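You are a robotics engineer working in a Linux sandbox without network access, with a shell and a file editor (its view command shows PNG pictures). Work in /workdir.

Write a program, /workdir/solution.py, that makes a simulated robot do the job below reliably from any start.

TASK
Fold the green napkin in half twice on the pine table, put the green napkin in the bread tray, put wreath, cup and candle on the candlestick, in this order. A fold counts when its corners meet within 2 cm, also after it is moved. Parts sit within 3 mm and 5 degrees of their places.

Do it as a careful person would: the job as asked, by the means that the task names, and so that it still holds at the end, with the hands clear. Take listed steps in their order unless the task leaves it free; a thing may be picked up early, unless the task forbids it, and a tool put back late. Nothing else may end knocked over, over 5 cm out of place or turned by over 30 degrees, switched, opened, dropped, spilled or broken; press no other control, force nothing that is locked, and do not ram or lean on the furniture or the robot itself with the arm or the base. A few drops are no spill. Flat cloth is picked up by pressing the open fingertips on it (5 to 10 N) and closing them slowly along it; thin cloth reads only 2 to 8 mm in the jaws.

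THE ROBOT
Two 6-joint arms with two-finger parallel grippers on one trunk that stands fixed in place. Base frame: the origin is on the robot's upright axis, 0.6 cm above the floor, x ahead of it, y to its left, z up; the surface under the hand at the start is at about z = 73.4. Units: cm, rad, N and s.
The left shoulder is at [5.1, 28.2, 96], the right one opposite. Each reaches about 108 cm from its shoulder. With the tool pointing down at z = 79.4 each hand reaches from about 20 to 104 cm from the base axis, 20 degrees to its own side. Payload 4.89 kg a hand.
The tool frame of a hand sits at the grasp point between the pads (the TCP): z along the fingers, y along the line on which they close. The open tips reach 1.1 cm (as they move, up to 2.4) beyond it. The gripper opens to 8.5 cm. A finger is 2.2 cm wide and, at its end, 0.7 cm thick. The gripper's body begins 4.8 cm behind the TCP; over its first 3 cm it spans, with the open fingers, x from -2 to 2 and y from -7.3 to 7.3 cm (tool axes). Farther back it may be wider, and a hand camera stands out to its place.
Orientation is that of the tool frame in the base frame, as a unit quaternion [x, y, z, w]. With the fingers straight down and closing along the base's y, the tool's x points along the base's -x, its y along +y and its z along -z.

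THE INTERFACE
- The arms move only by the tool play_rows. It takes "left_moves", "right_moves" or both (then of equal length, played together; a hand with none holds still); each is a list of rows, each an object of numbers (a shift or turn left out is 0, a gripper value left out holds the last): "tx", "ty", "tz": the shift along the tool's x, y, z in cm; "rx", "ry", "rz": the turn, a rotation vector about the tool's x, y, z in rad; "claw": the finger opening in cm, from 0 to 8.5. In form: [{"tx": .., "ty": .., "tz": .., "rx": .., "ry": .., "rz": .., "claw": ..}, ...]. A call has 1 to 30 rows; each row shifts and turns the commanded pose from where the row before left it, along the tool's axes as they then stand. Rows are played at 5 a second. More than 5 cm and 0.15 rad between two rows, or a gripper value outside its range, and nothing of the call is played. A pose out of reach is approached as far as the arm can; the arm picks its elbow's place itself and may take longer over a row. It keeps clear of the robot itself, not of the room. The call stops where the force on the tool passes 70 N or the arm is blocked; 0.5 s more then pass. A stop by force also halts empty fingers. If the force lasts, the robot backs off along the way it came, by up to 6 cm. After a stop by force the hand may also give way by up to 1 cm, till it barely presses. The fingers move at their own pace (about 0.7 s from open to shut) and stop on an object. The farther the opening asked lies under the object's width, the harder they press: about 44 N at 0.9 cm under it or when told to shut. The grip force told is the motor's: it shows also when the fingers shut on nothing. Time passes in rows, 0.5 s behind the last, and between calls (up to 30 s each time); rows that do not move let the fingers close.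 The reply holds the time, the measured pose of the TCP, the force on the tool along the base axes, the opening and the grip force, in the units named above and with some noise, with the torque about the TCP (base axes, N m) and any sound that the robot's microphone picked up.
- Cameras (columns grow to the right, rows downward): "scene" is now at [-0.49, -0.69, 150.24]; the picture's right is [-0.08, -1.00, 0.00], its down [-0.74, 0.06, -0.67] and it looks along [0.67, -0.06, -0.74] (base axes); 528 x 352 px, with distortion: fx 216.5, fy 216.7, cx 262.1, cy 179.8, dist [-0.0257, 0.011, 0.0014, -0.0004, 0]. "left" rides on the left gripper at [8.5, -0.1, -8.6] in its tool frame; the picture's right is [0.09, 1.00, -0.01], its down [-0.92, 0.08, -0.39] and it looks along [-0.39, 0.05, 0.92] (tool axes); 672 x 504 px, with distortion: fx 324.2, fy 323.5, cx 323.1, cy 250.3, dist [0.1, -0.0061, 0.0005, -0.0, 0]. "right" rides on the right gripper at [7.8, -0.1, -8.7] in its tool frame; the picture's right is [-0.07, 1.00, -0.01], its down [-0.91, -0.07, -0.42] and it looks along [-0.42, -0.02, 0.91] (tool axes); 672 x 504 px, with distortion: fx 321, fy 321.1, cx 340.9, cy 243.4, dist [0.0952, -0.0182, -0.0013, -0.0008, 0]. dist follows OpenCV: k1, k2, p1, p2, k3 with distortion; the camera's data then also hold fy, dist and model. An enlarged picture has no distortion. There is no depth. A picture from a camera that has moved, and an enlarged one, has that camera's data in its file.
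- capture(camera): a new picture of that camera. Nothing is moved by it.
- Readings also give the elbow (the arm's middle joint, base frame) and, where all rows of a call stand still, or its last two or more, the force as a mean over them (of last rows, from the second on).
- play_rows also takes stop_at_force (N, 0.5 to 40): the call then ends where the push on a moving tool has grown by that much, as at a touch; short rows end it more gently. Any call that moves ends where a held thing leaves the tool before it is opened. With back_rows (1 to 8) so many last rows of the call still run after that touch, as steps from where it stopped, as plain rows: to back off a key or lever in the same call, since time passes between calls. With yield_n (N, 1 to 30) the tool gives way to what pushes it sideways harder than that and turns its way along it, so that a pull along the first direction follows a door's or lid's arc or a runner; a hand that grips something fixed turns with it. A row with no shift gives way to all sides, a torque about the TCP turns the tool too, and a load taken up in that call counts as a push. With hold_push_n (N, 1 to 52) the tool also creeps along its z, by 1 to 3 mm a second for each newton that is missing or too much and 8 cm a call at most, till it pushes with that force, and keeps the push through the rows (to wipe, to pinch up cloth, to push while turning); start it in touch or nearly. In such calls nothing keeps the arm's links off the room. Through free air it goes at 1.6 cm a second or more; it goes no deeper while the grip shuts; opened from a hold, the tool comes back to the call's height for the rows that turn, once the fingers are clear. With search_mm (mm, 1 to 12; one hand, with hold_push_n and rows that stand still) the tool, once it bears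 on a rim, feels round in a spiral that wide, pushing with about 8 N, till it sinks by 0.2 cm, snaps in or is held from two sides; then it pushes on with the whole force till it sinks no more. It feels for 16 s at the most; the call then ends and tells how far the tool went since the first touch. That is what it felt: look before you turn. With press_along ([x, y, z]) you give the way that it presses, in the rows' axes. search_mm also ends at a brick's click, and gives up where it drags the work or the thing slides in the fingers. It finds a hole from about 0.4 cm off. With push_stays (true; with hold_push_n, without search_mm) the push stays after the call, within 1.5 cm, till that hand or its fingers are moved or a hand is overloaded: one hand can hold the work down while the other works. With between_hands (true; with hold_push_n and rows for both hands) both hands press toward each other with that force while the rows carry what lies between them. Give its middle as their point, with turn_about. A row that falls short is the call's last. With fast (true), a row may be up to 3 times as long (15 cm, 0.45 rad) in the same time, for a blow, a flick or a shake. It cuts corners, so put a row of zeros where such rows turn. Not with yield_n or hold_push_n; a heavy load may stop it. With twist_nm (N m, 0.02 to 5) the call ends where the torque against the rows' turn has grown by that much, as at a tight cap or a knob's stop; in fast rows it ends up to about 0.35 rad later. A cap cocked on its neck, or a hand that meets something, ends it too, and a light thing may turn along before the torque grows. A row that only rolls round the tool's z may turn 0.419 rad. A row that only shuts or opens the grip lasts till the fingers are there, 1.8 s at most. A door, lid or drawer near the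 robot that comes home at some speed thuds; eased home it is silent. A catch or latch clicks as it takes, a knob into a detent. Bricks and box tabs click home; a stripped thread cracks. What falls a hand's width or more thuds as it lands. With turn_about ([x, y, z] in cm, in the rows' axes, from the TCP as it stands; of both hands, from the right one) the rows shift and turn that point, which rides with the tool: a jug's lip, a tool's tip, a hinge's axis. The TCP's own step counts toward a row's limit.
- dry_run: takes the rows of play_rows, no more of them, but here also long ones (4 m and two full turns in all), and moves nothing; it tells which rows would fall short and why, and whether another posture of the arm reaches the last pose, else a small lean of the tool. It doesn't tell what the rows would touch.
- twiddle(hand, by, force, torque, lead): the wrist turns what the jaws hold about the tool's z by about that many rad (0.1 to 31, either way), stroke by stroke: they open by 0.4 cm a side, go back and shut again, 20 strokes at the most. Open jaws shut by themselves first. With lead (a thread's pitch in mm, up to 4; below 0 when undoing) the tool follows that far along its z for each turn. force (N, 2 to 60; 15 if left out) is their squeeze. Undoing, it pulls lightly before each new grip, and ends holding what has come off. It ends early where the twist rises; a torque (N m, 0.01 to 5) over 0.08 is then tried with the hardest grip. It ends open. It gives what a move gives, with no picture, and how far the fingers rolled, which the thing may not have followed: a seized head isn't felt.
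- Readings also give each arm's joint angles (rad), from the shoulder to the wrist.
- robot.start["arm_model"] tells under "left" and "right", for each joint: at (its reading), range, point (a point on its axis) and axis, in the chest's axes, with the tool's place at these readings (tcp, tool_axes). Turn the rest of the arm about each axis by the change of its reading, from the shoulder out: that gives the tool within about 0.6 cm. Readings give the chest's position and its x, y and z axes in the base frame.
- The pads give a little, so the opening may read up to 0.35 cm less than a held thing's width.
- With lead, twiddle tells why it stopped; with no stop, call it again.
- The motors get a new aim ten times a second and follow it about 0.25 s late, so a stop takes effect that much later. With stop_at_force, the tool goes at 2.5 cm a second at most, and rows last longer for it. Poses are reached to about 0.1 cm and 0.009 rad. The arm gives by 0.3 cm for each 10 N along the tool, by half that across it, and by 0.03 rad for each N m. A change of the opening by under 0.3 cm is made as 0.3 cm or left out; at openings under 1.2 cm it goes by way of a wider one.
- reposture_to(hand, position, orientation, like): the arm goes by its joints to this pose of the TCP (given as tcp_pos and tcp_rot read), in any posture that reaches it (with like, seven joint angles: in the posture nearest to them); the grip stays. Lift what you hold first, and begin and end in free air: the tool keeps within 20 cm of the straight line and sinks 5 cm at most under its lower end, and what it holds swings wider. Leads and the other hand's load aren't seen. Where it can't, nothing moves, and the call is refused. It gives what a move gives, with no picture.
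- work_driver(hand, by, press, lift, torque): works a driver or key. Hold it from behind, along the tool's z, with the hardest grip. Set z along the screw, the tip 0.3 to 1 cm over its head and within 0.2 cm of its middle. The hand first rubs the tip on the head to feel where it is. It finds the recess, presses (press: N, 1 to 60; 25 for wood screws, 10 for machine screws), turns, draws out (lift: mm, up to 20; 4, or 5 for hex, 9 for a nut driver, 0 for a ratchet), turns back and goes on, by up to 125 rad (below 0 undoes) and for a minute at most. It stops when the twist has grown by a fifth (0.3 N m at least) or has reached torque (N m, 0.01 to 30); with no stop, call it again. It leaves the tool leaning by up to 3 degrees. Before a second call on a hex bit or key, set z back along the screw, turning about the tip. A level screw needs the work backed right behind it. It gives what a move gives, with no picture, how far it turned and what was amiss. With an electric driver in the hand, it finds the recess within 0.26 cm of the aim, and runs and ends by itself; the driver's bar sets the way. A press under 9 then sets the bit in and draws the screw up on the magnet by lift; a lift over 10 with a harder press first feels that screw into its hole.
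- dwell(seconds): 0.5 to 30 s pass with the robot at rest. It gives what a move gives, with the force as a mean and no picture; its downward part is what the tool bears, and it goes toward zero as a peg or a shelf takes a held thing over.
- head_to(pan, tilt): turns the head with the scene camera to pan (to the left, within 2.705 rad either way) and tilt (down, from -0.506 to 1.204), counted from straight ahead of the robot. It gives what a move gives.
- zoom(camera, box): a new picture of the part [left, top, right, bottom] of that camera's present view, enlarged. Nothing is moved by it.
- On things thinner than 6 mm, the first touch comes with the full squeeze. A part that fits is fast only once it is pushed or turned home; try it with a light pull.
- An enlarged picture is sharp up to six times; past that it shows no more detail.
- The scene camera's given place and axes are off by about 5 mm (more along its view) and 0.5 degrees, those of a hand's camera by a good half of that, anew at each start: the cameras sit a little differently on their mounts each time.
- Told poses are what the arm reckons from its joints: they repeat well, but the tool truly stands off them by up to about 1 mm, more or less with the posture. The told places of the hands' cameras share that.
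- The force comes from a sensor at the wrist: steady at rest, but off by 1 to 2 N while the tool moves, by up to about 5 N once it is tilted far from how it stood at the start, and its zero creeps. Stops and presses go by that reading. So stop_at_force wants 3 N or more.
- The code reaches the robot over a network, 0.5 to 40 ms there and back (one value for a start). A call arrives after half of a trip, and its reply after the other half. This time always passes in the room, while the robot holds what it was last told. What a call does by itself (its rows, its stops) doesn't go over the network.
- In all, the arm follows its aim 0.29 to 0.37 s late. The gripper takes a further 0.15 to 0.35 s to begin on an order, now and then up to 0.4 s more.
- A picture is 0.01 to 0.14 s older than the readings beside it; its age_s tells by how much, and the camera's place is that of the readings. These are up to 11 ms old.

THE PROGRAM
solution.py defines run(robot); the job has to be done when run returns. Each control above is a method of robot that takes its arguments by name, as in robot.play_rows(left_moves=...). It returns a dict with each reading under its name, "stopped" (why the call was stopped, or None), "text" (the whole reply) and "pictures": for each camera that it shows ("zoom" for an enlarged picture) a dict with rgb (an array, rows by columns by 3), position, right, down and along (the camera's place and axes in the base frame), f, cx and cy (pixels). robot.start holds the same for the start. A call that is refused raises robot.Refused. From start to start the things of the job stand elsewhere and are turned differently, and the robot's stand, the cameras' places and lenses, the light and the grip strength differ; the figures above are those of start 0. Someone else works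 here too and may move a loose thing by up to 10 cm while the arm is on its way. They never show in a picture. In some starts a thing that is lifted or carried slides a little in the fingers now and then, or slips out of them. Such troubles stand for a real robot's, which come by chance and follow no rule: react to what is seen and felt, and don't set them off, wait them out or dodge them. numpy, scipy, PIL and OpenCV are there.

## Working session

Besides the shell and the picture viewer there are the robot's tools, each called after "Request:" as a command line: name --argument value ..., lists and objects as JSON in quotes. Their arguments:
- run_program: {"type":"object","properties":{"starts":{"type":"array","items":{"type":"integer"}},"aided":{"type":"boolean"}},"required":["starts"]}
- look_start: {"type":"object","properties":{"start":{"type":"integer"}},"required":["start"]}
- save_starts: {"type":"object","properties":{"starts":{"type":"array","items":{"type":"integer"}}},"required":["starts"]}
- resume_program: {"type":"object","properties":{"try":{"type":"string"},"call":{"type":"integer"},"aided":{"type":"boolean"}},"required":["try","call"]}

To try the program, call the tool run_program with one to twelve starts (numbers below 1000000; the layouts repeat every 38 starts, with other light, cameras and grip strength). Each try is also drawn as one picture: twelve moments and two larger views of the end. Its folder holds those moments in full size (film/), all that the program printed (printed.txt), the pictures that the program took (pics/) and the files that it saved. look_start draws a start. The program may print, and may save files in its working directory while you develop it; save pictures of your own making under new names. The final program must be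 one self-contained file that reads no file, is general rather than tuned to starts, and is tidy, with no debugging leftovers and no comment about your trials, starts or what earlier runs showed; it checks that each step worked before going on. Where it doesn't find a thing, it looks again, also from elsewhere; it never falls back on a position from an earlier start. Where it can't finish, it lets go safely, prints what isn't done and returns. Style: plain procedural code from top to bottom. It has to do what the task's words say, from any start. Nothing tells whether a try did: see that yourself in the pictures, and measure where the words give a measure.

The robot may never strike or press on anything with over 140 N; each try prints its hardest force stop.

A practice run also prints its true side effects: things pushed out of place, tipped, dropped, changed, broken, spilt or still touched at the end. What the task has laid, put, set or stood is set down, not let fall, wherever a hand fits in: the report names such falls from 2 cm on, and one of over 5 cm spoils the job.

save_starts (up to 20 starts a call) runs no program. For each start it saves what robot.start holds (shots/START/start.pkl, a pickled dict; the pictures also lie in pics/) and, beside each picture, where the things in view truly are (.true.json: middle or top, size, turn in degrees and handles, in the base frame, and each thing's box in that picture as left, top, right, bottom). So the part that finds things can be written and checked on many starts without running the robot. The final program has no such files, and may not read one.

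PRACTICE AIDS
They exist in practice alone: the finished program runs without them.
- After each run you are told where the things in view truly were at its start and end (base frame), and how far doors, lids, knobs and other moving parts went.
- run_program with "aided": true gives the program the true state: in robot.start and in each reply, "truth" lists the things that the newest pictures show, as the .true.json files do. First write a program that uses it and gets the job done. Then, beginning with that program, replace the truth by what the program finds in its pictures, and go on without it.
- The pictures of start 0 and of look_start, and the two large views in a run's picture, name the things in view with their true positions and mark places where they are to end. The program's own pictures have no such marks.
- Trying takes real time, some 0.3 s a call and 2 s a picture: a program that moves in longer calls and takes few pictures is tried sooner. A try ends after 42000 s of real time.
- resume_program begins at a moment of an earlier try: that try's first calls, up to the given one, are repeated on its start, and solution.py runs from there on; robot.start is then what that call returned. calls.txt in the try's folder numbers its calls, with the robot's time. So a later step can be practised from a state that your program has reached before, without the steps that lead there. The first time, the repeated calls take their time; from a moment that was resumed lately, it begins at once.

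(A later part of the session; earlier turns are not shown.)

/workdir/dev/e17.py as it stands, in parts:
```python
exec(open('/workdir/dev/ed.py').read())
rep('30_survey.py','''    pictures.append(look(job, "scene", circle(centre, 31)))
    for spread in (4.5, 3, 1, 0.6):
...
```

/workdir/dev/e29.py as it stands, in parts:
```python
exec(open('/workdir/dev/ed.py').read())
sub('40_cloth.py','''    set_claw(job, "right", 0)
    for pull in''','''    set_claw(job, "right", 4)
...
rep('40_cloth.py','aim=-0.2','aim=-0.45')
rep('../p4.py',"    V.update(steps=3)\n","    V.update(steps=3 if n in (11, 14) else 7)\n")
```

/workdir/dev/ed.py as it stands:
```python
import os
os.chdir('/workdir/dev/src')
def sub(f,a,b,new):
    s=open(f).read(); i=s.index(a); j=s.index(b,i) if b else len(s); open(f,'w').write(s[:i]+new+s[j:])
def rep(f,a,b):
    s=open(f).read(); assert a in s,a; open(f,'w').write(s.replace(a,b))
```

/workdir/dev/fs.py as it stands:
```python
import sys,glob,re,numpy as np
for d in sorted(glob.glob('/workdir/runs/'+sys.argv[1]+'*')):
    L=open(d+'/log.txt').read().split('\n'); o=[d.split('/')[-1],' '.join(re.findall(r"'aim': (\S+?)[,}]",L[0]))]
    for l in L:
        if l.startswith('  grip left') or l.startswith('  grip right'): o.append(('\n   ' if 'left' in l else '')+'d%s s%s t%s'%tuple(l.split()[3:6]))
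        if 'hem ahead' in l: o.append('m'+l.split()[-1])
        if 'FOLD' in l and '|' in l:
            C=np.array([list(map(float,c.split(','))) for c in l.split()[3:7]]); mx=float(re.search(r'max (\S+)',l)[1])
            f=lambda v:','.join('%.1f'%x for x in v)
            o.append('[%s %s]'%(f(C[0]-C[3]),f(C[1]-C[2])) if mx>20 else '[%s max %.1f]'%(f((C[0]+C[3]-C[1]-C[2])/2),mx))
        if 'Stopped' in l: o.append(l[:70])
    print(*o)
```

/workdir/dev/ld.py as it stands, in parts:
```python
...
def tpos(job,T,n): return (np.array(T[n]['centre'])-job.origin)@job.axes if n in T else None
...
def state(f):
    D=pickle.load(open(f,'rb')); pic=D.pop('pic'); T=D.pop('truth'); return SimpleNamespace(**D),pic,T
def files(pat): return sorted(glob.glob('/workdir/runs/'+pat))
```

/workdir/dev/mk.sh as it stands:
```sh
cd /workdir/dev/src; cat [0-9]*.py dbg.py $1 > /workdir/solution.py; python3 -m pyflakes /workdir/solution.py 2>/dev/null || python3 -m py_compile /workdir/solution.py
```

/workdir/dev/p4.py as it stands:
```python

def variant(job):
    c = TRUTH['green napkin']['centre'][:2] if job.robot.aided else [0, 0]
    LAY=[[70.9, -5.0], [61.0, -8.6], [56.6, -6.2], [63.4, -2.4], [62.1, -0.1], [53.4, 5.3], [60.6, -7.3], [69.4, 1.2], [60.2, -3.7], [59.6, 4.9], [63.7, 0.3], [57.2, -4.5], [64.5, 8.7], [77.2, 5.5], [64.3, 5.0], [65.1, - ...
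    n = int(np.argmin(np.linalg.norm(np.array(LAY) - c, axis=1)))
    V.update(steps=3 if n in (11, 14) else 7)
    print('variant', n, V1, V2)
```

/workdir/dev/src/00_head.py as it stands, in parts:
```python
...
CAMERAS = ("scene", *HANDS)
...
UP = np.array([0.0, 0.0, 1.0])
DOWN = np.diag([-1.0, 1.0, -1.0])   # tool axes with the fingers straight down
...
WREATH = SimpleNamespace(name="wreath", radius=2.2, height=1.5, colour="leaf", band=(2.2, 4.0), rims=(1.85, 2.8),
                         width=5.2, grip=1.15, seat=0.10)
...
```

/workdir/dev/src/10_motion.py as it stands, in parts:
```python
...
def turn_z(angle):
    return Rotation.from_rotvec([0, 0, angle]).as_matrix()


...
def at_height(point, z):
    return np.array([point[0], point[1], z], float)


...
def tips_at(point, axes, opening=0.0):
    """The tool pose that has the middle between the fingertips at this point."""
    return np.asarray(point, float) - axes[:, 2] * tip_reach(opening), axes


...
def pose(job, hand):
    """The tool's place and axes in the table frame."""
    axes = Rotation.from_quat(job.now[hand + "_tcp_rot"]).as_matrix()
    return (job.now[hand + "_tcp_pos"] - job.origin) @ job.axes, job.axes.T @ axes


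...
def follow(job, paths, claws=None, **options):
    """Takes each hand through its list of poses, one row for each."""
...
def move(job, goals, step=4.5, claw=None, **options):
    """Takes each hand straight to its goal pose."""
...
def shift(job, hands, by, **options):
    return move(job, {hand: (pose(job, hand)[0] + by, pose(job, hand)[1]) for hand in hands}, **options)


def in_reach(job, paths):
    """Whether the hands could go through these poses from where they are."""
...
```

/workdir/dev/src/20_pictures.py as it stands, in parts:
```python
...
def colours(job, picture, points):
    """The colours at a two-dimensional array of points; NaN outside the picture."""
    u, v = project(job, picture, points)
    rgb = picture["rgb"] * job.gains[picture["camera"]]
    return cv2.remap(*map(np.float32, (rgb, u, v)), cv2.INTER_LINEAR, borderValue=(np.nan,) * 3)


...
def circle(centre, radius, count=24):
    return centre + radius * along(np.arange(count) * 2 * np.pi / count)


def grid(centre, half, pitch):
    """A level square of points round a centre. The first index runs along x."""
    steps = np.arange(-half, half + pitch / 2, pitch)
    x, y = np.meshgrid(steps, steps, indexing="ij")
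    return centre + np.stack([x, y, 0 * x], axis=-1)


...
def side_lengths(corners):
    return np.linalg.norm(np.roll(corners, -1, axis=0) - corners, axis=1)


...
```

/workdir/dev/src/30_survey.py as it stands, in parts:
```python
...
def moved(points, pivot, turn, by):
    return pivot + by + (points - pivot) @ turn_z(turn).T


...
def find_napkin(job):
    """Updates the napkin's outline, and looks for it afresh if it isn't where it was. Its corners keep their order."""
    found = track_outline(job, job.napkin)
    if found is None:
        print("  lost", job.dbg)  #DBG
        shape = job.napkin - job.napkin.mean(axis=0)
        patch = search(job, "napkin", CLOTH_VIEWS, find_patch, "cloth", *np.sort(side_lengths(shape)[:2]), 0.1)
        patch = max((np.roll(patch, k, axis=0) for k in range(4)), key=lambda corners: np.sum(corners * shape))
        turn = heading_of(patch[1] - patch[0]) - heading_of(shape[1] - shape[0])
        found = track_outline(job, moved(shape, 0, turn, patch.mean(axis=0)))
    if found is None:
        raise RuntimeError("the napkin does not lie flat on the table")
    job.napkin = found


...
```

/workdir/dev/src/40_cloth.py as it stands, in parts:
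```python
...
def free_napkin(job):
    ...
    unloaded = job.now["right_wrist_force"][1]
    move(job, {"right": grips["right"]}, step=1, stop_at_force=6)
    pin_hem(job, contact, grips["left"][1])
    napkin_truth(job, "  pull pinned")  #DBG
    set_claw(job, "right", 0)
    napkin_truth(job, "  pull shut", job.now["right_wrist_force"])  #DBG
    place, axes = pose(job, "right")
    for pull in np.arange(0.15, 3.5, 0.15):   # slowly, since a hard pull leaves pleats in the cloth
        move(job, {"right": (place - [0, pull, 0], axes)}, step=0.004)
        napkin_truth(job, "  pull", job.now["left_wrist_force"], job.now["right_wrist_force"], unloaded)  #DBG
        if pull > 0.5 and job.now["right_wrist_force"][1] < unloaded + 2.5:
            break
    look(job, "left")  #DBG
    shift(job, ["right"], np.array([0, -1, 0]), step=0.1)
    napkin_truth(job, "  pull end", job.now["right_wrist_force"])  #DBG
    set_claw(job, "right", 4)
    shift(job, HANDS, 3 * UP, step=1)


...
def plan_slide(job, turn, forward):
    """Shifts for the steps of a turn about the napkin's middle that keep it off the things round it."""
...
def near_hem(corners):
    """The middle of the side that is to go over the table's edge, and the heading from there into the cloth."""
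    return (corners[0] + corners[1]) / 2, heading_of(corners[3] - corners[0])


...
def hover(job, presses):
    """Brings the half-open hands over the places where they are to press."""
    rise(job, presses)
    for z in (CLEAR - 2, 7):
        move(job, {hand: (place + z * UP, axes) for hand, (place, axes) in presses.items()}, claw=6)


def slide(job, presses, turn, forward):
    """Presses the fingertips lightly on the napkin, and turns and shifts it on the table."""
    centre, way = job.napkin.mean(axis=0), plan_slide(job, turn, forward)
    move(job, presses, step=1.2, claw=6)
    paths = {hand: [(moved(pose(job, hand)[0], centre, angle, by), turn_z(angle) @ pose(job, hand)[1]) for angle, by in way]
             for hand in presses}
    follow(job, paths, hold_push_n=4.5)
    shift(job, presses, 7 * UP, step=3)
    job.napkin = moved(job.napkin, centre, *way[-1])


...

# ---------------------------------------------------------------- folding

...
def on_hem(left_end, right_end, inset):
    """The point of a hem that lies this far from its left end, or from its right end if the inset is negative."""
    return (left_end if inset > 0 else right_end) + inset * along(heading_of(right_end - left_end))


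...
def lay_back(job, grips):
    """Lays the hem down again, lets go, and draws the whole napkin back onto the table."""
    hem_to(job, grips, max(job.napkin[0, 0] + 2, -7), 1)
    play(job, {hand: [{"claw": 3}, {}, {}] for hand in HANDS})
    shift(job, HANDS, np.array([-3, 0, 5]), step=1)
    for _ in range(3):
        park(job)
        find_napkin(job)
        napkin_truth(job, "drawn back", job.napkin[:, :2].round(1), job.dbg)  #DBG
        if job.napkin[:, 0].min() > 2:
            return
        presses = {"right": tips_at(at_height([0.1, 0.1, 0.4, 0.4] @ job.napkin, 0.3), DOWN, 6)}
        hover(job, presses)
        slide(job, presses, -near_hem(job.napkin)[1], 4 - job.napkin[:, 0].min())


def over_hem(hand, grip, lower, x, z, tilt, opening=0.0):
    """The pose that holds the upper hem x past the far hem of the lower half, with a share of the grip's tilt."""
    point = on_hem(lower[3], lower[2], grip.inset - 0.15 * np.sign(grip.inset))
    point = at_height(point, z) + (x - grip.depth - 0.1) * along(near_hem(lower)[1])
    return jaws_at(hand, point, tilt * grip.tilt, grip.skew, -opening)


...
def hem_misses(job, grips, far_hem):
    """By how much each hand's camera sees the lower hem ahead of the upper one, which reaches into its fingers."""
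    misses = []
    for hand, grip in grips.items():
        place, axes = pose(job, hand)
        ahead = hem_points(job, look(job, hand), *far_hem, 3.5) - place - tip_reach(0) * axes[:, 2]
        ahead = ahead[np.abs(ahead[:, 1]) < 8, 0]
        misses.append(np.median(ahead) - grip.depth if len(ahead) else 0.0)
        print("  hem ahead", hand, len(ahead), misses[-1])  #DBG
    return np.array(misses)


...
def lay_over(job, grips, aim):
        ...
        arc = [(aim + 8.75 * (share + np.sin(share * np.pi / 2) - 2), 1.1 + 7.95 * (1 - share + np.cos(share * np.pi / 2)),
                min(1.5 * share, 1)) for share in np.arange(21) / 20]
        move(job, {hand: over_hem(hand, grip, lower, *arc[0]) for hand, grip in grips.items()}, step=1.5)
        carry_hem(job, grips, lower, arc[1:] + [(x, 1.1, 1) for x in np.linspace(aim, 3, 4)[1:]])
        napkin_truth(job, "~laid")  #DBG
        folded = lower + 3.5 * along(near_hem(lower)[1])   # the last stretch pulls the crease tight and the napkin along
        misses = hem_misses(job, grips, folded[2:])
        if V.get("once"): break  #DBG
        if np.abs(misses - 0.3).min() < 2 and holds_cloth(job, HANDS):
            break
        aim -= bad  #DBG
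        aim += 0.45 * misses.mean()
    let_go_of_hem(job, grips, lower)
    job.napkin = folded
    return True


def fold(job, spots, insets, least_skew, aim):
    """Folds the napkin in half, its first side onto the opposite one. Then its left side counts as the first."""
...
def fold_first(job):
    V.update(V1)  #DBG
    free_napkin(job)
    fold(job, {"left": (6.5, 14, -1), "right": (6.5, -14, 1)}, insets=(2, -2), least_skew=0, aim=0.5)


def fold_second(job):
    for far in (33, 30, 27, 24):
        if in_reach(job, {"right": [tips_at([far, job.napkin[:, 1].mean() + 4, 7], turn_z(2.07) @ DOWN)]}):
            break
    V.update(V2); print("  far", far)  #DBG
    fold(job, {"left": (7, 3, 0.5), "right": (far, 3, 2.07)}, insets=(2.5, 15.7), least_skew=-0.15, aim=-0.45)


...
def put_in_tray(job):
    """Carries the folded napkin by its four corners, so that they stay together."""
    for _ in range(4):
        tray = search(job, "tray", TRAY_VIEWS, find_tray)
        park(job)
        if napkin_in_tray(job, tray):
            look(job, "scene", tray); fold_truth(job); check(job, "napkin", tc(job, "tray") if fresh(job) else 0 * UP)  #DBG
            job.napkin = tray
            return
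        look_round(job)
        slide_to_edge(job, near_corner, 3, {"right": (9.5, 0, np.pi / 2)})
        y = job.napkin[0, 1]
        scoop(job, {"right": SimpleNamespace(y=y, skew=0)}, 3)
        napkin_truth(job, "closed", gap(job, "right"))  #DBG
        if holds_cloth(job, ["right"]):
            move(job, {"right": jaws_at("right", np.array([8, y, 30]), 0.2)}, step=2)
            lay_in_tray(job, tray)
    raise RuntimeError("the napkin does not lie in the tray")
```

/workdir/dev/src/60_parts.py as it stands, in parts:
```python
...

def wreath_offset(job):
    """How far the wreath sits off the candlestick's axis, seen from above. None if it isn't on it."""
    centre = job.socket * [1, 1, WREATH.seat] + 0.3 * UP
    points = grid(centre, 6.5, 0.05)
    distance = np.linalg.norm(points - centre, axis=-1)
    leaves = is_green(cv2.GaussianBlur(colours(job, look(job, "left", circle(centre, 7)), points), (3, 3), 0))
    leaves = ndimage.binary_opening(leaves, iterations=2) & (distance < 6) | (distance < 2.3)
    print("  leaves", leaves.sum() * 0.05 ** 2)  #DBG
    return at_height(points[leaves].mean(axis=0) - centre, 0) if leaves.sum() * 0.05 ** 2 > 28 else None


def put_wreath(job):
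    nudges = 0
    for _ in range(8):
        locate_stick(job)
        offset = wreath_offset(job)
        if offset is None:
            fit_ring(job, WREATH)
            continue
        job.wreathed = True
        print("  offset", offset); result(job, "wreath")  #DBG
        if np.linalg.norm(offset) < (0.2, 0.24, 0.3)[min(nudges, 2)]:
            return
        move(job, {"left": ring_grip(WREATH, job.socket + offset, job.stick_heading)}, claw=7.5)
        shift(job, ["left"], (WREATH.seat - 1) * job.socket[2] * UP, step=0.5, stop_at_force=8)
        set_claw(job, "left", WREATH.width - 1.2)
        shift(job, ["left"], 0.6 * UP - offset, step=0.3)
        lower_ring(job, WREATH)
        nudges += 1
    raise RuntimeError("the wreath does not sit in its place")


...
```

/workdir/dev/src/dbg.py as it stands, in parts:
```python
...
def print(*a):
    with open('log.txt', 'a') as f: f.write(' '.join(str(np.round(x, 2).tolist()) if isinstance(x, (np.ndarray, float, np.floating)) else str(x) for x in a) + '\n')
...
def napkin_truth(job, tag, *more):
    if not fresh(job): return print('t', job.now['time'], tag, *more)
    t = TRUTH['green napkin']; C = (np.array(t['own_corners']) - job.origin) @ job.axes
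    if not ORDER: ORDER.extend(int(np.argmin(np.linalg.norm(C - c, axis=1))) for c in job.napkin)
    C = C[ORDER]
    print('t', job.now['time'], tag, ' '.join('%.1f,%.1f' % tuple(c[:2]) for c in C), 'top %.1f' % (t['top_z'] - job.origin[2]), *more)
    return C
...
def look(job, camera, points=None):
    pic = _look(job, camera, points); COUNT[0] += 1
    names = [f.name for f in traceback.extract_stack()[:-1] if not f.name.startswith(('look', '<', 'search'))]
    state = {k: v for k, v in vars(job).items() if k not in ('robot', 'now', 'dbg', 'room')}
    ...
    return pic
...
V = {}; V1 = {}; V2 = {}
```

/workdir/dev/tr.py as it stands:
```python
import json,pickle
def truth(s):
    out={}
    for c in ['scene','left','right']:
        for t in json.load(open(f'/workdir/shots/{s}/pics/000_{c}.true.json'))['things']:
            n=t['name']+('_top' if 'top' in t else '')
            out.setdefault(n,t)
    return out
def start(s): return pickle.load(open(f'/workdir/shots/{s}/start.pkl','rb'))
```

View /workdir/dev/v.png

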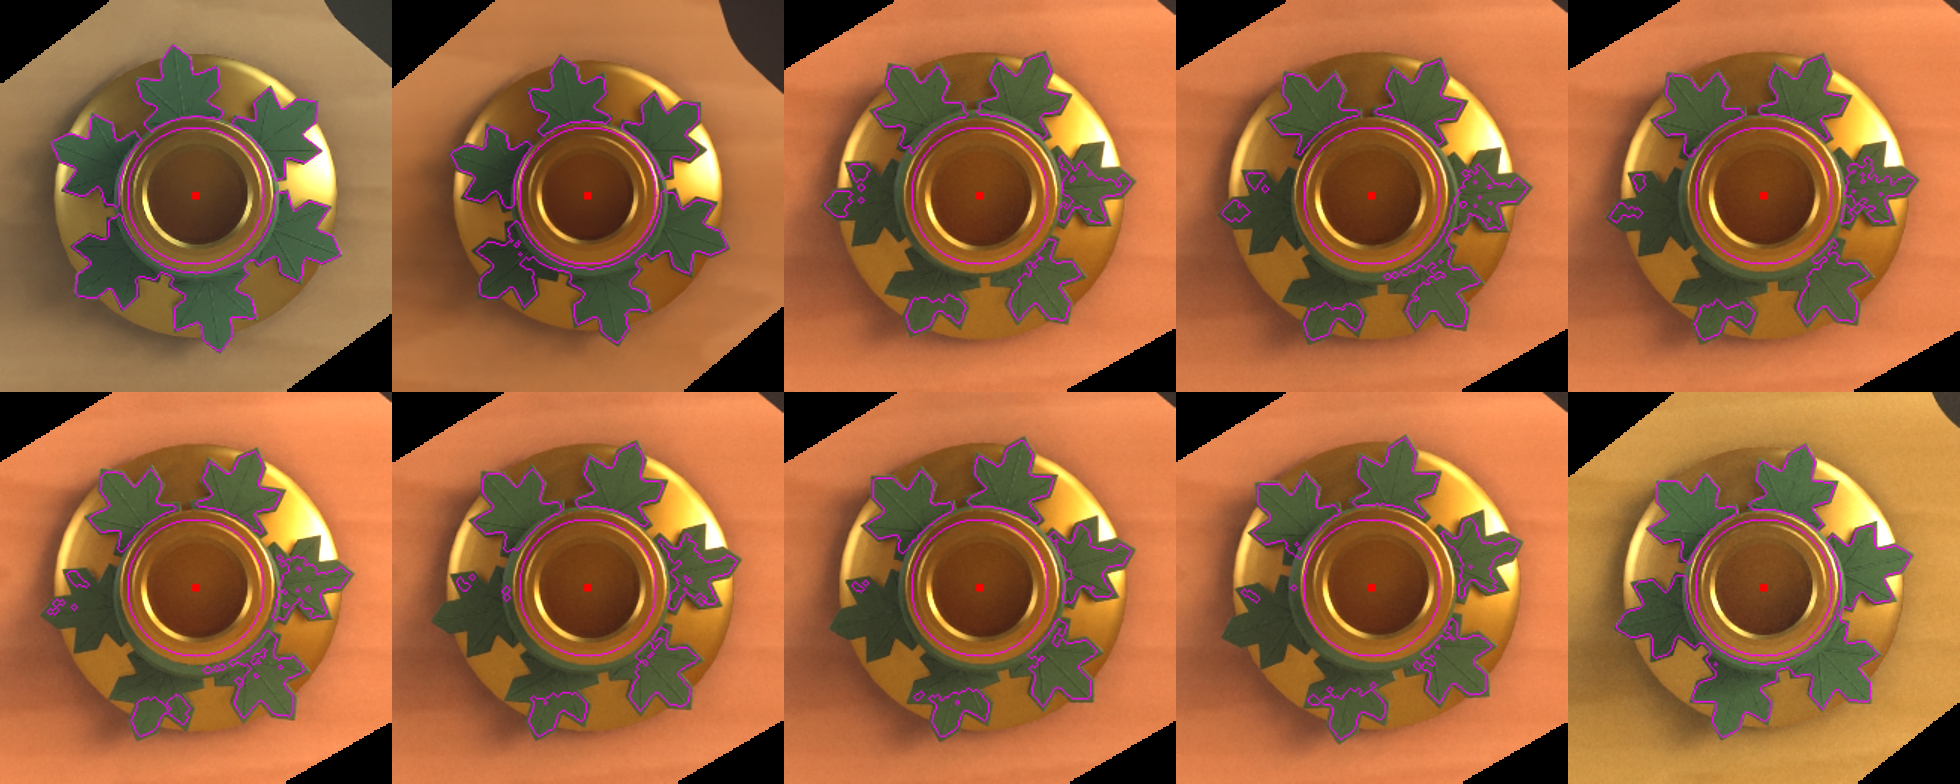

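```bash
cd /workdir/dev; cat > t25.py <<'EOF'
from ld import *
import builtins
E=[];N=[];P=[]
for f in files('0[234]*/*wreath_offset*.pkl'):
    job,pic,T=state(f)
    if not hasattr(job,'gains'): job.gains=dict.fromkeys(CAMERAS,1.0)
    w=tpos(job,T,'leaf wreath'); s=tpos(job,T,'brass candlestick')
    centre = job.socket * [1, 1, WREATH.seat] + 0.3 * UP
    points = grid(centre, 6.5, 0.05); distance = np.linalg.norm(points - centre, axis=-1)
    rgb=cv2.GaussianBlur(colours(job,pic,points),(3,3),0)
    g=np.log(rgb+8)@[-1,1,0]
    lo,hi=np.nanpercentile(g[np.abs(distance-3.8)<0.7],[20,85])
    if np.linalg.norm((w-s)[:2])>2: N.append([lo,hi,hi-lo]); continue
    leaves = ndimage.binary_opening(g>(lo+hi)/2, iterations=2) & (distance < 5.8) | (distance < 2.3)
    l2=ndimage.binary_fill_holes(ndimage.binary_closing(leaves,iterations=2))
    o=(points[leaves].mean(axis=0)-centre)[:2]
    o2=(points[leaves|(distance<2.75)].mean(axis=0)-centre)[:2]
    o3=(points[leaves&(distance>2.75)].mean(axis=0)-centre)[:2]
    P.append([lo,hi,hi-lo,leaves.sum()*.0025]); E.append([*(w-s)[:2],*o,*o2,*o3])
E=np.array(E)
for k in (2,4,6):
    e=E[:,k:k+2]-E[:,:2]; builtins.print(e.mean(0),e.std(0),np.abs(e).max(0),np.polyfit(E[:,:2].ravel(),E[:,k:k+2].ravel(),1))
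builtins.print(np.min(N,0),np.max(N,0),len(N)); builtins.print(np.min(P,0),np.max(P,0))
EOF
python3 t25.py
```

```text
[-0.06  0.05] [0.09 0.05] [0.36 0.17] [ 0.72 -0.01]
[-0.08  0.07] [0.09 0.05] [0.39 0.21] [ 0.55 -0.01]
[-0.11  0.07] [0.17 0.1 ] [0.61 0.32] [ 1.03 -0.02]
[-0.43 -0.36  0.05] [-0.21 -0.13  0.12] 23
[-0.4   0.13  0.47 44.16] [-0.19  0.33  0.72 47.99]
```

```bash
cd /workdir/dev; cat > e30.py <<'EOF'
exec(open('/workdir/dev/ed.py').read())
sub('60_parts.py','def wreath_offset(','def put_wreath(','''def wreath_offset(job):
    """How far the wreath sits off the candlestick's axis: its six leaves look alike from its middle. Or None."""
    centre = job.socket * [1, 1, WREATH.seat] + 0.3 * UP
    picture = look(job, "left", circle(centre, 7))
    spokes = circle(0, 1, 180)[:, None] * np.arange(3.2, 5.2, 0.1)[:, None]

    def likeness(offset):
        greenness = np.log(np.nan_to_num(colours(job, picture, centre + offset + spokes)) + 8) @ [-1, 1, 0]
        return greenness.reshape(6, 30, -1).mean(axis=0).std(axis=0).mean()

    offset = np.zeros(3)
    for half, step in ((0.75, 0.15), (0.12, 0.03)):
        offset = max(grid(offset, half, step).reshape(-1, 3), key=likeness)
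    job.dbg = likeness(offset); print("  leaves", job.dbg)  #DBG
    return offset if likeness(offset) > 0.07 else None


''')
EOF
python3 e30.py; cat > t25.py <<'EOF'
import ld
from ld import *
import builtins
E=[];N=[];P=[]
ld.print=lambda *a:None
for f in files('0[234]*/*wreath_offset*.pkl'):
    job,pic,T=state(f)
    if not hasattr(job,'gains'): job.gains=dict.fromkeys(CAMERAS,1.0)
    w=tpos(job,T,'leaf wreath'); s=tpos(job,T,'brass candlestick'); ld.look=lambda *a:pic
    t=time.time(); o=wreath_offset(job); t=time.time()-t
    if np.linalg.norm((w-s)[:2])>2: N.append(job.dbg); continue
    P.append(job.dbg); E.append([*(w-s)[:2],*o[:2]])
E=np.array(E)
for k in (2,):
    e=E[:,k:k+2]-E[:,:2]; builtins.print(e.mean(0),e.std(0),np.abs(e).max(0),np.polyfit(E[:,:2].ravel(),E[:,k:k+2].ravel(),1))
builtins.print(np.min(N,0),np.max(N,0),len(N)); builtins.print(np.min(P,0),np.max(P,0),t)
EOF
python3 t25.py
```

```text
[-0.04  0.05] [0.05 0.05] [0.16 0.19] [0.77 0.  ]
0.012484743510645699 0.02221945762616377 23
0.17107561977878563 0.2786786493408983 0.4619410037994385
```

```bash
cd /workdir/dev; cat > e31.py <<'EOF'
exec(open('/workdir/dev/ed.py').read())
sub('40_cloth.py','def slide(job','# ---------------------------------------------------------------- folding','''def riding_on_napkin(job, poses, way, z=0):
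    """The paths of hands that go along with the sliding napkin, raised by z."""
    centre = job.napkin.mean(axis=0)
    return {hand: [(moved(place, centre, angle, by + z * UP), turn_z(angle) @ axes) for angle, by in way]
            for hand, (place, axes) in poses.items()}


def slide(job, presses, way):
    """Presses the fingertips lightly on the napkin, and turns and shifts it on the table."""
    move(job, presses, step=1.2, claw=6)
    paths = riding_on_napkin(job, presses, way)
    follow(job, paths, hold_push_n=4.5)
    reached = np.argmin([np.linalg.norm(place - pose(job, "right")[0]) for place, _ in paths["right"]])
    job.napkin = moved(job.napkin, job.napkin.mean(axis=0), *way[reached])
    shift(job, presses, 7 * UP, step=3)


def slide_to_edge(job, leading_part, overhang, choices):
    """Slides the napkin till a part of it sticks out over the table's edge.

    Each choice gives the hands' spots on the cloth as a place (x, y) and a yaw, counted from that part.
    """
    slides = 0
    for _ in range(10):
        find_napkin(job)
        napkin_truth(job, "~slide", job.napkin[:, :2].round(1), job.dbg)  #DBG
        anchor, heading = leading_part(job.napkin)
        front = job.napkin[job.napkin[:, 0] < anchor[0] + 5, 0]
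        if np.abs(front + overhang).max() < 0.3 + 0.15 * slides and abs(heading) < 0.1:
            napkin_truth(job, "at edge", slides)  #DBG
            return
        way = plan_slide(job, -heading, -moved(anchor, job.napkin.mean(axis=0), -heading, 0)[0] - overhang - 0.2)
        for spots in choices:
            presses = {hand: tips_at(at_height(anchor, 0.3) + turn_z(heading) @ [x, y, 0], turn_z(heading + yaw) @ DOWN, 6)
                       for hand, (x, y, yaw) in spots.items()}
            if in_reach(job, riding_on_napkin(job, presses, way[::len(way) // 8 + 1], 7)):
                break
        print("  spots", spots)  #DBG
        if any(np.linalg.norm(pose(job, hand)[0] - presses[hand][0] - 7 * UP) > 2 for hand in presses):
            hover(job, presses)
        else:
            slide(job, presses, way)
            slides += 1
    raise RuntimeError("the napkin could not be brought to the table's edge")


''')
rep('40_cloth.py','''    paths = riding_on_napkin(job, presses, way)
''','''    paths = riding_on_napkin(job, {hand: pose(job, hand) for hand in presses}, way)
''')
rep('40_cloth.py','slide(job, presses, -near_hem(job.napkin)[1], 4 - job.napkin[:, 0].min())','slide(job, presses, plan_slide(job, -near_hem(job.napkin)[1], 4 - job.napkin[:, 0].min()))')
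rep('40_cloth.py','''fold(job, {"left": (6.5, 14, -1), "right": (6.5, -14, 1)}, insets=(2, -2), least_skew=0, aim=0.5)''','''fold(job, [{"left": (6.5, 14, -1), "right": (6.5, -14, 1)}], insets=(2, -2), least_skew=0, aim=0)''')
sub('40_cloth.py','    for far in (33, 30, 27, 24):','\n\n# ----','''    V.update(V2)  #DBG
    spots = [{"left": (7, 3, 0.5), "right": (far, 3, 2.07)} for far in (33, 30, 27, 24, 22)]
    fold(job, spots, insets=(2.5, 15.7), least_skew=-0.15, aim=-0.1)
''')
rep('40_cloth.py','''3, {"right": (9.5, 0, np.pi / 2)})''','''3, [{"right": (9.5, 0, np.pi / 2)}])''')
rep('40_cloth.py','''        if np.abs(misses - 0.3).min() < 2 and''','''        if abs(misses.mean()) < 1.35 and''')
rep('40_cloth.py','''np.median(ahead) - grip.depth if len''','''np.median(ahead) - grip.depth - 0.45 if len''')
rep('40_cloth.py','''grip.inset - 0.15 * np.sign(grip.inset))
''','''grip.inset - 0.15 * np.sign(grip.inset))
    point = on_hem(lower[3], lower[2], grip.inset - V.get("span", 0.15) * np.sign(grip.inset))  #DBG
''')
rep('40_cloth.py','''axes)}, step=0.004)
''','''axes)}, step=0.05)
        strain = job.now["right_wrist_force"][1] - unloaded
        job.now = job.robot.dwell(seconds=10)
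''')
rep('40_cloth.py','''if pull > 0.5 and job.now["right_wrist_force"][1] < unloaded + 2.5:''','''if pull > 0.7 and strain < 2.5:''')
rep('30_survey.py','''        patch = max((np.roll(patch, k, axis=0) for k in range(4)), key=lambda corners: np.sum(corners * shape))
''','''        patch = max((np.roll(patch, k, axis=0) for k in range(4)),
                    key=lambda corners: np.sum(corners * shape) - 20 * np.abs(side_lengths(corners) - side_lengths(shape)).sum())
''')
rep('../p4.py',"    print('variant'","    V1['span'] = 0.4 if n % 2 else 0.15; V2['span'] = 0.15\n    print('variant'")
EOF
python3 e31.py; sh mk.sh ../p4.py
```

```text
(no output)
```

Request:
run_program --starts '[11,51,43,61,66,67,68,69,71,73]' --aided true

```text
start 11: the program ran to its end; ended at 293 s after 207 calls; force stops 0; side effects: none; picture: runs/042_start11/film.png
truly, at the start (base frame, cm): green napkin middle [57.2, -4.5, 73.6], its own corners [[37.5, 15.8, 73.6], [36.9, -24.2, 73.6], [76.7, -24.8, 74.1], [77.5, 15.2, 73.6]], 100% lying open; pine table top [68.6, -53.3, 73.6], turned -177.0 degrees; bread tray top [65.1, -40.2, 74.2], turned -77.0 degrees; brass candlestick middle [70.5, 27.7, 78.4], turned 99.0 degrees; leaf wreath middle [47.0, 27.6, 74.4], turned -167.0 degrees; drip cup middle [60.9, 24.7, 74.4], turned -110.0 degrees; red candle middle [35.4, 27.8, 75.0], turned -164.0 degrees; bread tray middle [65.1, -40.2, 74.9], turned -77.0 degrees; candle rest middle [35.3, 28.1, 74.1], turned -74.0 degrees; door lever middle [99.9, 60.2, 101.7], turned to -0.0 degrees (shut 0.0, open 40.0)
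truly, at the end (base frame, cm): green napkin middle [53.3, -3.1, 73.9], its own corners [[61.7, 6.6, 73.7], [61.3, 7.5, 73.6], [61.7, 6.4, 73.6], [60.8, 7.0, 73.8]], 26% lying open; pine table top [68.6, -53.3, 73.6], turned -177.0 degrees; bread tray top [65.7, -42.5, 74.2], turned -78.0 degrees; brass candlestick middle [70.5, 27.7, 78.4], turned 99.0 degrees; leaf wreath middle [47.0, 27.6, 74.4], turned -167.0 degrees; drip cup middle [60.9, 24.7, 74.4], turned -110.0 degrees; red candle middle [35.4, 27.8, 75.0], turned -164.0 degrees
truly, parts that move: door lever turns from 0 (shut) to 40 (open) degrees: -0 at the start, -0 to -0 on the way, -0 at the end

start 51: the program ran to its end; ended at 317 s after 341 calls; force stops 0; side effects: none; picture: runs/042_start51/film.png
truly, at the start (base frame, cm): green napkin middle [77.2, 5.5, 73.2], its own corners [[55.3, 23.5, 73.2], [59.2, -16.3, 73.2], [99.0, -12.5, 73.2], [95.2, 27.3, 73.2]], 100% lying open; pine table top [85.3, -43.6, 73.2], turned -176.0 degrees; bread tray top [76.9, -29.5, 73.8], turned -85.0 degrees; brass candlestick middle [88.4, 36.5, 77.8], turned 124.0 degrees; leaf wreath middle [64.1, 41.2, 73.9], turned -77.0 degrees; drip cup middle [65.7, 32.6, 73.9], turned -111.0 degrees; red candle middle [49.5, 36.2, 74.5], turned 89.0 degrees; candle rest middle [49.5, 36.6, 73.7], turned -91.0 degrees; bread tray middle [76.9, -29.5, 74.4], turned -85.0 degrees
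truly, at the end (base frame, cm): green napkin middle [75.6, -29.0, 74.6], its own corners [[67.2, -21.9, 73.9], [67.6, -21.9, 73.8], [67.0, -21.0, 73.8], [66.2, -22.1, 73.8]], 23% lying open; pine table top [85.3, -43.6, 73.2], turned -176.0 degrees; bread tray top [76.9, -29.5, 73.8], turned -85.0 degrees; brass candlestick middle [88.4, 36.5, 77.8], turned 124.0 degrees; leaf wreath middle [88.4, 36.5, 74.9], turned -77.0 degrees; drip cup middle [88.4, 36.4, 80.8], turned -111.0 degrees; red candle middle [88.4, 36.4, 87.0], turned -50.0 degrees
truly, parts that move: door lever turns from 0 (shut) to 40 (open) degrees: -0 at the start, -0 to -0 on the way, -0 at the end

start 43: the program ran to its end; ended at 314 s after 322 calls; force stops 0; side effects: none; picture: runs/042_start43/film.png
truly, at the start (base frame, cm): green napkin middle [53.4, 5.3, 74.1], its own corners [[33.2, 25.1, 74.1], [33.5, -14.9, 74.1], [73.5, -14.6, 74.1], [73.2, 25.4, 74.1]], 100% lying open; pine table top [69.6, -44.9, 74.0], turned -177.0 degrees; bread tray top [63.2, -34.2, 74.7], turned -88.0 degrees; brass candlestick middle [73.4, 36.5, 78.9], turned 168.0 degrees; leaf wreath middle [48.5, 41.3, 74.8], turned 44.0 degrees; drip cup middle [62.8, 29.7, 74.8], turned -91.0 degrees; red candle middle [39.3, 36.7, 75.3], turned -172.0 degrees; candle rest middle [38.7, 35.7, 74.6], turned -53.0 degrees
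truly, at the end (base frame, cm): green napkin middle [62.2, -34.6, 75.1], its own corners [[53.8, -26.6, 75.0], [54.3, -25.6, 75.0], [53.4, -25.6, 75.1], [53.0, -26.6, 75.6]], 24% lying open; pine table top [69.6, -44.9, 74.0], turned -177.0 degrees; bread tray top [63.2, -34.2, 74.7], turned -88.0 degrees; brass candlestick middle [73.5, 36.5, 78.9], turned 168.0 degrees; leaf wreath middle [73.5, 36.5, 75.8], turned 45.0 degrees; drip cup middle [73.5, 36.5, 81.9], turned -91.0 degrees; red candle middle [73.5, 36.5, 88.3], turned -60.0 degrees
truly, parts that move: door lever turns from 0 (shut) to 40 (open) degrees: -0 at the start, -0 to -0 on the way, -0 at the end

start 61: the program ran to its end; ended at 317 s after 328 calls; force stops 0; side effects: none; picture: runs/042_start61/film.png
truly, at the start (base frame, cm): green napkin middle [69.9, -6.3, 73.8], its own corners [[51.0, 14.8, 73.8], [48.9, -25.2, 73.8], [88.9, -27.3, 73.8], [91.0, 12.7, 73.8]], 100% lying open; pine table top [77.3, -57.7, 73.8], turned 177.0 degrees; bread tray top [65.9, -43.9, 74.4], turned -87.0 degrees; brass candlestick middle [97.0, 19.3, 78.7], turned 85.0 degrees; leaf wreath middle [77.5, 27.7, 74.6], turned -101.0 degrees; drip cup middle [80.8, 17.1, 74.6], turned 71.0 degrees; red candle middle [64.6, 23.0, 75.2], turned -160.0 degrees; bread tray middle [65.9, -43.9, 75.1], turned -87.0 degrees; candle rest middle [64.4, 23.4, 74.3], turned -69.0 degrees
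truly, at the end (base frame, cm): green napkin middle [64.7, -44.1, 74.9], its own corners [[57.2, -34.8, 74.8], [57.2, -34.9, 74.7], [56.5, -34.9, 74.5], [56.3, -35.6, 74.8]], 25% lying open; pine table top [77.3, -57.7, 73.8], turned 177.0 degrees; bread tray top [65.9, -43.9, 74.4], turned -87.0 degrees; brass candlestick middle [97.0, 19.3, 78.7], turned 85.0 degrees; leaf wreath middle [97.2, 19.2, 75.6], turned -102.0 degrees; drip cup middle [97.1, 19.3, 81.8], turned 71.0 degrees; red candle middle [97.0, 19.3, 88.3], turned -56.0 degrees
truly, parts that move: door lever turns from 0 (shut) to 40 (open) degrees: -0 at the start, -0 to -0 on the way, -0 at the end

start 66: the program ran to its end; ended at 317 s after 310 calls; force stops 0; side effects: none; picture: runs/042_start66/film.png
truly, at the start (base frame, cm): green napkin middle [66.6, 4.6, 74.9], its own corners [[47.7, 25.6, 74.9], [45.6, -14.4, 74.9], [85.6, -16.4, 74.9], [87.6, 23.5, 74.9]], 100% lying open; pine table top [74.0, -46.9, 74.9], turned 177.0 degrees; bread tray top [69.9, -31.3, 75.5], turned -90.0 degrees; brass candlestick middle [74.5, 31.8, 79.6], turned 102.0 degrees; leaf wreath middle [62.9, 37.7, 75.7], turned -98.0 degrees; drip cup middle [59.9, 28.5, 75.7], turned 90.0 degrees; red candle middle [47.2, 37.1, 76.3], turned 96.0 degrees; candle rest middle [47.2, 37.5, 75.4], turned -84.0 degrees
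truly, at the end (base frame, cm): green napkin middle [68.7, -30.5, 76.1], its own corners [[60.8, -21.9, 77.1], [61.1, -21.3, 75.6], [60.6, -20.8, 75.6], [59.9, -22.0, 77.4]], 25% lying open; pine table top [74.0, -46.9, 74.9], turned 177.0 degrees; bread tray top [69.9, -31.3, 75.5], turned -90.0 degrees; brass candlestick middle [78.3, 25.8, 79.6], turned 101.0 degrees; leaf wreath middle [78.4, 25.8, 76.6], turned -98.0 degrees; drip cup middle [78.3, 25.7, 82.6], turned 89.0 degrees; red candle middle [78.4, 25.8, 88.8], turned -55.0 degrees

start 67: the program ran to its end; ended at 323 s after 337 calls; force stops 0; side effects: none; picture: runs/042_start67/film.png
truly, at the start (base frame, cm): green napkin middle [73.0, -4.9, 74.5], its own corners [[51.7, 13.7, 74.5], [54.4, -26.2, 74.5], [94.3, -23.6, 74.5], [91.7, 16.3, 74.5]], 100% lying open; pine table top [80.3, -55.5, 74.4], turned -179.0 degrees; bread tray top [73.9, -42.5, 75.0], turned -86.0 degrees; brass candlestick middle [82.1, 22.3, 79.4], turned -75.0 degrees; leaf wreath middle [60.6, 30.2, 75.2], turned -84.0 degrees; drip cup middle [68.4, 19.1, 75.2], turned -93.0 degrees; red candle middle [50.8, 26.9, 75.8], turned -98.0 degrees; candle rest middle [50.7, 26.8, 75.0], turned -54.0 degrees; bread tray middle [73.9, -42.5, 75.6], turned -86.0 degrees
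truly, at the end (base frame, cm): green napkin middle [73.0, -42.9, 75.4], its own corners [[65.1, -33.5, 75.6], [64.8, -35.6, 75.4], [64.2, -36.0, 75.3], [64.2, -33.0, 75.6]], 25% lying open; pine table top [80.3, -55.5, 74.4], turned -179.0 degrees; bread tray top [73.9, -42.5, 75.0], turned -86.0 degrees; brass candlestick middle [82.1, 22.3, 79.4], turned -75.0 degrees; leaf wreath middle [82.0, 22.2, 76.2], turned -80.0 degrees; drip cup middle [82.2, 22.3, 82.6], turned -89.0 degrees; red candle middle [82.0, 22.4, 89.1], turned -57.0 degrees; candle rest middle [50.7, 26.8, 75.0], turned -54.0 degrees

start 68: the program ran to its end; ended at 349 s after 376 calls; force stops 0; side effects: none; picture: runs/042_start68/film.png
truly, at the start (base frame, cm): green napkin middle [50.6, 8.1, 73.9], its own corners [[29.1, 26.5, 73.9], [32.3, -13.4, 73.9], [72.1, -10.2, 73.9], [69.0, 29.6, 73.9]], 100% lying open; pine table top [68.4, -43.0, 73.9], turned -176.0 degrees; bread tray top [58.3, -30.7, 74.5], turned -87.0 degrees; brass candlestick middle [77.5, 34.4, 78.7], turned 13.0 degrees; leaf wreath middle [45.8, 35.9, 74.7], turned 101.0 degrees; drip cup middle [60.9, 37.2, 74.7], turned -60.0 degrees; red candle middle [32.0, 34.7, 75.3], turned 91.0 degrees; candle rest middle [32.0, 35.1, 74.4], turned -89.0 degrees; bread tray middle [58.3, -30.7, 75.2], turned -87.0 degrees
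truly, at the end (base frame, cm): green napkin middle [57.8, -31.2, 74.9], its own corners [[48.4, -22.0, 74.5], [48.7, -24.5, 74.7], [49.3, -25.0, 74.6], [48.2, -21.7, 74.6]], 26% lying open; pine table top [68.4, -43.0, 73.9], turned -176.0 degrees; bread tray top [58.3, -30.7, 74.5], turned -87.0 degrees; brass candlestick middle [77.5, 34.4, 78.7], turned 13.0 degrees; leaf wreath middle [77.6, 34.5, 75.6], turned 101.0 degrees; drip cup middle [77.6, 34.4, 81.8], turned -62.0 degrees; red candle middle [77.5, 34.4, 88.2], turned -48.0 degrees
truly, parts that move: door lever turns from 0 (shut) to 40 (open) degrees: -0 at the start, -0 to -0 on the way, -0 at the end

start 69: the program ran to its end; ended at 342 s after 355 calls; force stops 0; side effects: none; picture: runs/042_start69/film.png
truly, at the start (base frame, cm): green napkin middle [62.3, -12.4, 74.9], its own corners [[43.2, 8.4, 74.9], [41.6, -31.6, 74.9], [81.5, -33.2, 74.9], [83.1, 6.8, 74.9]], 100% lying open; pine table top [68.2, -62.2, 74.9], turned 177.0 degrees; bread tray top [52.6, -47.8, 75.5], turned -94.0 degrees; brass candlestick middle [88.2, 3.2, 79.6], turned 4.0 degrees; leaf wreath middle [65.2, 27.2, 75.7], turned 22.0 degrees; drip cup middle [71.9, 14.6, 75.7], turned -99.0 degrees; red candle middle [46.5, 19.8, 76.2], turned -176.0 degrees; candle rest middle [46.5, 20.7, 75.4], turned -138.0 degrees; bread tray middle [52.6, -47.8, 76.1], turned -94.0 degrees
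truly, at the end (base frame, cm): green napkin middle [52.1, -47.3, 76.0], its own corners [[43.6, -37.8, 76.2], [43.4, -38.4, 75.5], [44.8, -38.4, 75.5], [45.5, -38.1, 76.4]], 24% lying open; pine table top [68.2, -62.2, 74.9], turned 177.0 degrees; bread tray top [52.6, -47.8, 75.5], turned -94.0 degrees; brass candlestick middle [94.2, 3.4, 79.6], turned 5.0 degrees; leaf wreath middle [94.3, 3.3, 76.6], turned 18.0 degrees; drip cup middle [94.2, 3.3, 82.6], turned -87.0 degrees; red candle middle [94.2, 3.3, 88.8], turned -64.0 degrees
truly, parts that move: door lever turns from 0 (shut) to 40 (open) degrees: -0 at the start, -0 to -0 on the way, -0 at the end

start 71: the program ran to its end; ended at 315 s after 331 calls; force stops 0; side effects: none; picture: runs/042_start71/film.png
truly, at the start (base frame, cm): green napkin middle [58.6, -10.3, 74.9], its own corners [[39.1, 10.2, 74.9], [38.2, -29.8, 74.9], [78.2, -30.8, 74.9], [79.1, 9.2, 74.9]], 100% lying open; pine table top [68.4, -59.4, 74.9], turned 178.0 degrees; bread tray top [59.3, -46.4, 75.5], turned -90.0 degrees; brass candlestick middle [80.4, 21.2, 79.7], turned -67.0 degrees; leaf wreath middle [54.3, 26.5, 75.6], turned -95.0 degrees; drip cup middle [54.9, 16.4, 75.6], turned -69.0 degrees; red candle middle [40.1, 22.8, 76.3], turned 86.0 degrees; candle rest middle [40.1, 23.2, 75.4], turned -94.0 degrees
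truly, at the end (base frame, cm): green napkin middle [58.7, -45.5, 76.0], its own corners [[50.9, -37.5, 75.6], [51.0, -36.7, 75.6], [50.3, -36.3, 75.5], [49.6, -37.6, 75.7]], 24% lying open; pine table top [68.4, -59.4, 74.9], turned 178.0 degrees; bread tray top [59.3, -46.4, 75.5], turned -90.0 degrees; brass candlestick middle [80.4, 21.2, 79.7], turned -67.0 degrees; leaf wreath middle [80.5, 21.2, 76.6], turned -96.0 degrees; drip cup middle [80.5, 21.2, 82.8], turned -69.0 degrees; red candle middle [80.4, 21.2, 89.2], turned -57.0 degrees
truly, parts that move: door lever turns from 0 (shut) to 40 (open) degrees: -0 at the start, -0 to -0 on the way, -0 at the end

start 73: the program ran to its end; ended at 404 s after 357 calls; force stops 0; side effects: none; picture: runs/042_start73/film.png
truly, at the start (base frame, cm): green napkin middle [68.0, -6.0, 75.0], its own corners [[49.8, 15.7, 75.0], [46.4, -24.2, 75.0], [86.2, -27.6, 75.0], [89.7, 12.2, 75.0]], 100% lying open; pine table top [72.2, -56.2, 75.0], turned 174.0 degrees; bread tray top [65.0, -42.2, 75.6], turned -101.0 degrees; brass candlestick middle [92.9, 25.0, 79.6], turned 5.0 degrees; leaf wreath middle [67.2, 29.7, 75.7], turned -84.0 degrees; drip cup middle [77.2, 20.7, 75.7], turned -85.0 degrees; red candle middle [55.8, 28.0, 76.3], turned 77.0 degrees; candle rest middle [55.9, 28.3, 75.5], turned -103.0 degrees; bread tray middle [65.0, -42.2, 76.3], turned -101.0 degrees
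truly, at the end (base frame, cm): green napkin middle [64.3, -43.4, 76.5], its own corners [[56.8, -34.1, 75.9], [58.6, -33.5, 75.9], [57.5, -33.0, 76.0], [56.8, -33.9, 76.0]], 22% lying open; pine table top [72.2, -56.2, 75.0], turned 174.0 degrees; bread tray top [64.8, -44.1, 75.6], turned -101.0 degrees; brass candlestick middle [92.9, 25.0, 79.6], turned 5.0 degrees; leaf wreath middle [93.0, 25.0, 76.6], turned -84.0 degrees; drip cup middle [93.0, 25.0, 82.6], turned -85.0 degrees; red candle middle [92.9, 25.1, 88.8], turned -58.0 degrees
truly, parts that move: door lever turns from 0 (shut) to 40 (open) degrees: -0 at the start, -0 to -0 on the way, -0 at the end
```

```bash
cd /workdir/dev; python3 fs.py 042 | sed -E 's/\[[^]]*\] \[/[/'| cut -c1-170; grep -E "FOLD|laid|lifted|closed|edge" ../runs/042_start67/log.txt | tail -11| cut -c1-150
```

```text
042_start11  
   d1.86 s0.1 t-0.7 d1.82 s0.4 t-0.7 m0.23 m-0.78 [-0.5,-0.1,0.1 1.3,0.7,0.2] 
   d2.01 s-0.15 t-0.7 d2.1 s-0.15 t-0.7 m0.16 m0.44 [-0.2,-0.2,0.2 max 1.2]
042_start43  
   d1.63 s0.2 t-0.7 d1.81 s0.0 t-0.7 m1.0 m0.76 [-0.9,-0.6,0.4 -1.0,0.4,1.0] 
   d2.11 s-0.15 t-0.7 d2.33 s-0.15 t-0.7 m0.15 m-0.1 [-0.9,0.3,0.2 max 1.2] [-0.5,-1.1,0.7 max 1.9] [-0.5,-1.0,0.2 max 1.8]
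042_start51  
   d2.13 s0.0 t-0.4 d2.19 s0.0 t-0.3 m0.76 m1.44 [-0.9,-0.6,0.3 -1.1,0.7,0.0] 
   d2.01 s-0.15 t-0.6 d2.06 s-0.15 t-0.2 m0.17 m-1.16 [-0.1,0.2,0.0 max 1.2] [-0.6,-0.5,0.1 max 1.4] [-0.6,-0.5,0.1 max 1.4]
042_start61  
   d1.9 s0.0 t-0.4 d1.95 s0.0 t-0.6 m0.63 m0.37 [-1.1,0.0,0.1 -0.6,0.7,0.1] 
   d2.05 s-0.15 t-0.4 d2.16 s-0.15 t-0.5 m0.18 m0.31 [-0.0,-0.3,0.1 max 1.1] [-0.1,-0.2,0.0 max 1.1] [-0.1,-0.3,0.2 max 1.2]
042_start66  
   d2.06 s0.2 t-0.6 d1.9 s0.0 t-0.6 m-0.45 m0.05 [-0.4,-0.7,0.1 -0.5,0.6,0.1] 
   d2.01 s-0.15 t-0.6 d2.32 s-0.15 t-0.6 m-0.38 m0.46 [-0.2,-0.2,0.1 max 0.9] [0.3,-0.6,1.4 max 2.0] [-0.5,-0.9,1.6 max 2.3]
042_start67  
   d2.18 s0.2 t-0.4 d1.61 s0.0 t-0.6 m0.46 m1.03 [-0.9,-0.4,0.5 -1.0,0.5,0.0] 
   d2.22 s-0.15 t-0.5 d2.18 s-0.15 t-0.5 m-1.71 m-2.0 m-1.9 m-2.21 m-1.94 m-1.92 [2.1,-0.1,0.0 max 2.6] [0.2,2.5,0.2 max 3.0] [0.2,2.5,0.2 max 3.0]
042_start68  
   d1.81 s0.4 t-0.7 d2.14 s0.0 t-0.7 m-0.32 m0.2 [0.0,-0.4,0.1 -0.4,0.8,0.1] 
   d2.05 s-0.05 t-0.7 d2.15 s-0.15 t-0.7 m-2.17 m-2.46 m-2.24 m-2.42 m-2.2 m-2.3 [2.6,-0.1,0.0 max 3.1] [-0.3,3.0,0.2 max 3.5] [-0.4,3.0,-0.1 max 3.5]
042_start69  
   d1.99 s0.0 t-0.7 d2.1 s0.4 t-0.7 m-1.07 m-1.49 [2.1,-0.7,0.4 1.6,0.5,0.1] 
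   d2.11 s-0.15 t-0.6 d2.03 s-0.15 t-0.7 m-0.4 m-0.11 [0.4,-0.3,0.3 max 2.7] [0.5,0.5,1.2 max 2.6] [0.5,0.5,0.8 max 2.3]
042_start71  
   d1.78 s0.0 t-0.7 d2.0 s0.4 t-0.7 m0.68 m0.05 [-1.0,-0.6,0.0 -0.8,0.6,0.0] 
   d1.99 s-0.15 t-0.7 d1.98 s-0.15 t-0.7 m0.06 m-0.52 [-0.5,0.1,0.0 max 1.1] [-0.4,-1.0,0.1 max 1.8] [-0.4,-1.1,0.1 max 1.7]
042_start73  
   d1.99 s0.0 t-0.4 d2.18 s0.0 t-0.7 m0.9 m0.67 [-0.2,-0.8,0.6 -1.3,0.6,0.2] 
   d2.2 s-0.15 t-0.4 d2.23 s-0.15 t-0.6 m0.59 m-0.12 [-0.7,0.8,-0.1 max 1.6] [-1.2,-0.7,-0.2 max 1.9] [-1.2,-0.9,-0.0 max 1.9]
t 125.1 ~lifted -0.6,4.9 27.0,4.7 27.2,5.7 -0.8,5.6 top 18.3 [[27.2, -14.2], [27.2, 5.7]] [38, 65, 94, 70]
t 132.2 ~laid 28.7,4.9 28.2,4.7 28.4,5.7 28.9,5.6 top 3.3
t 139.1 ~lifted -0.5,4.8 27.3,4.6 27.5,5.7 -0.7,5.6 top 18.3 [[27.6, -14.3], [27.5, 5.7]] [28, 64, 93, 67]
t 146.3 ~laid 29.1,4.8 28.6,4.7 28.8,5.8 29.3,5.5 top 3.3
t 149.0 FOLD 30.5,4.9,0.0 28.6,4.7,0.0 28.8,5.8,0.0 31.1,5.4,0.0 | pairs 0.8 1.1 max 2.62 top 1.6
t 159.2 FOLD 30.5,4.9,0.0 28.6,4.7,0.0 28.8,5.8,0.0 31.1,5.4,0.0 | pairs 0.8 1.1 max 2.62 top 1.8 [0.18, 0.34, 0.03, 0.36]
t 179.7 at edge -2.1,-3.7 -0.9,-5.0 -1.7,-5.6 -3.0,-3.7 top 1.8 1
t 188.9 closed -1.3,-3.4 -0.4,-5.0 -0.5,-5.4 -1.9,-3.7 top 3.5 0.19
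t 207.1 ~laid 21.1,-35.5 20.7,-37.3 20.3,-37.6 20.4,-35.3 top 4.3
t 209.7 FOLD 20.3,-34.7,1.1 20.0,-36.8,1.0 19.4,-37.1,0.8 19.4,-34.2,1.2 | pairs 1.0 0.7 max 3.03 top 3.5
t 219.6 FOLD 20.3,-34.7,1.1 20.0,-36.8,1.0 19.4,-37.1,0.8 19.4,-34.2,1.1 | pairs 1.0 0.7 max 3.01 top 3.5
```

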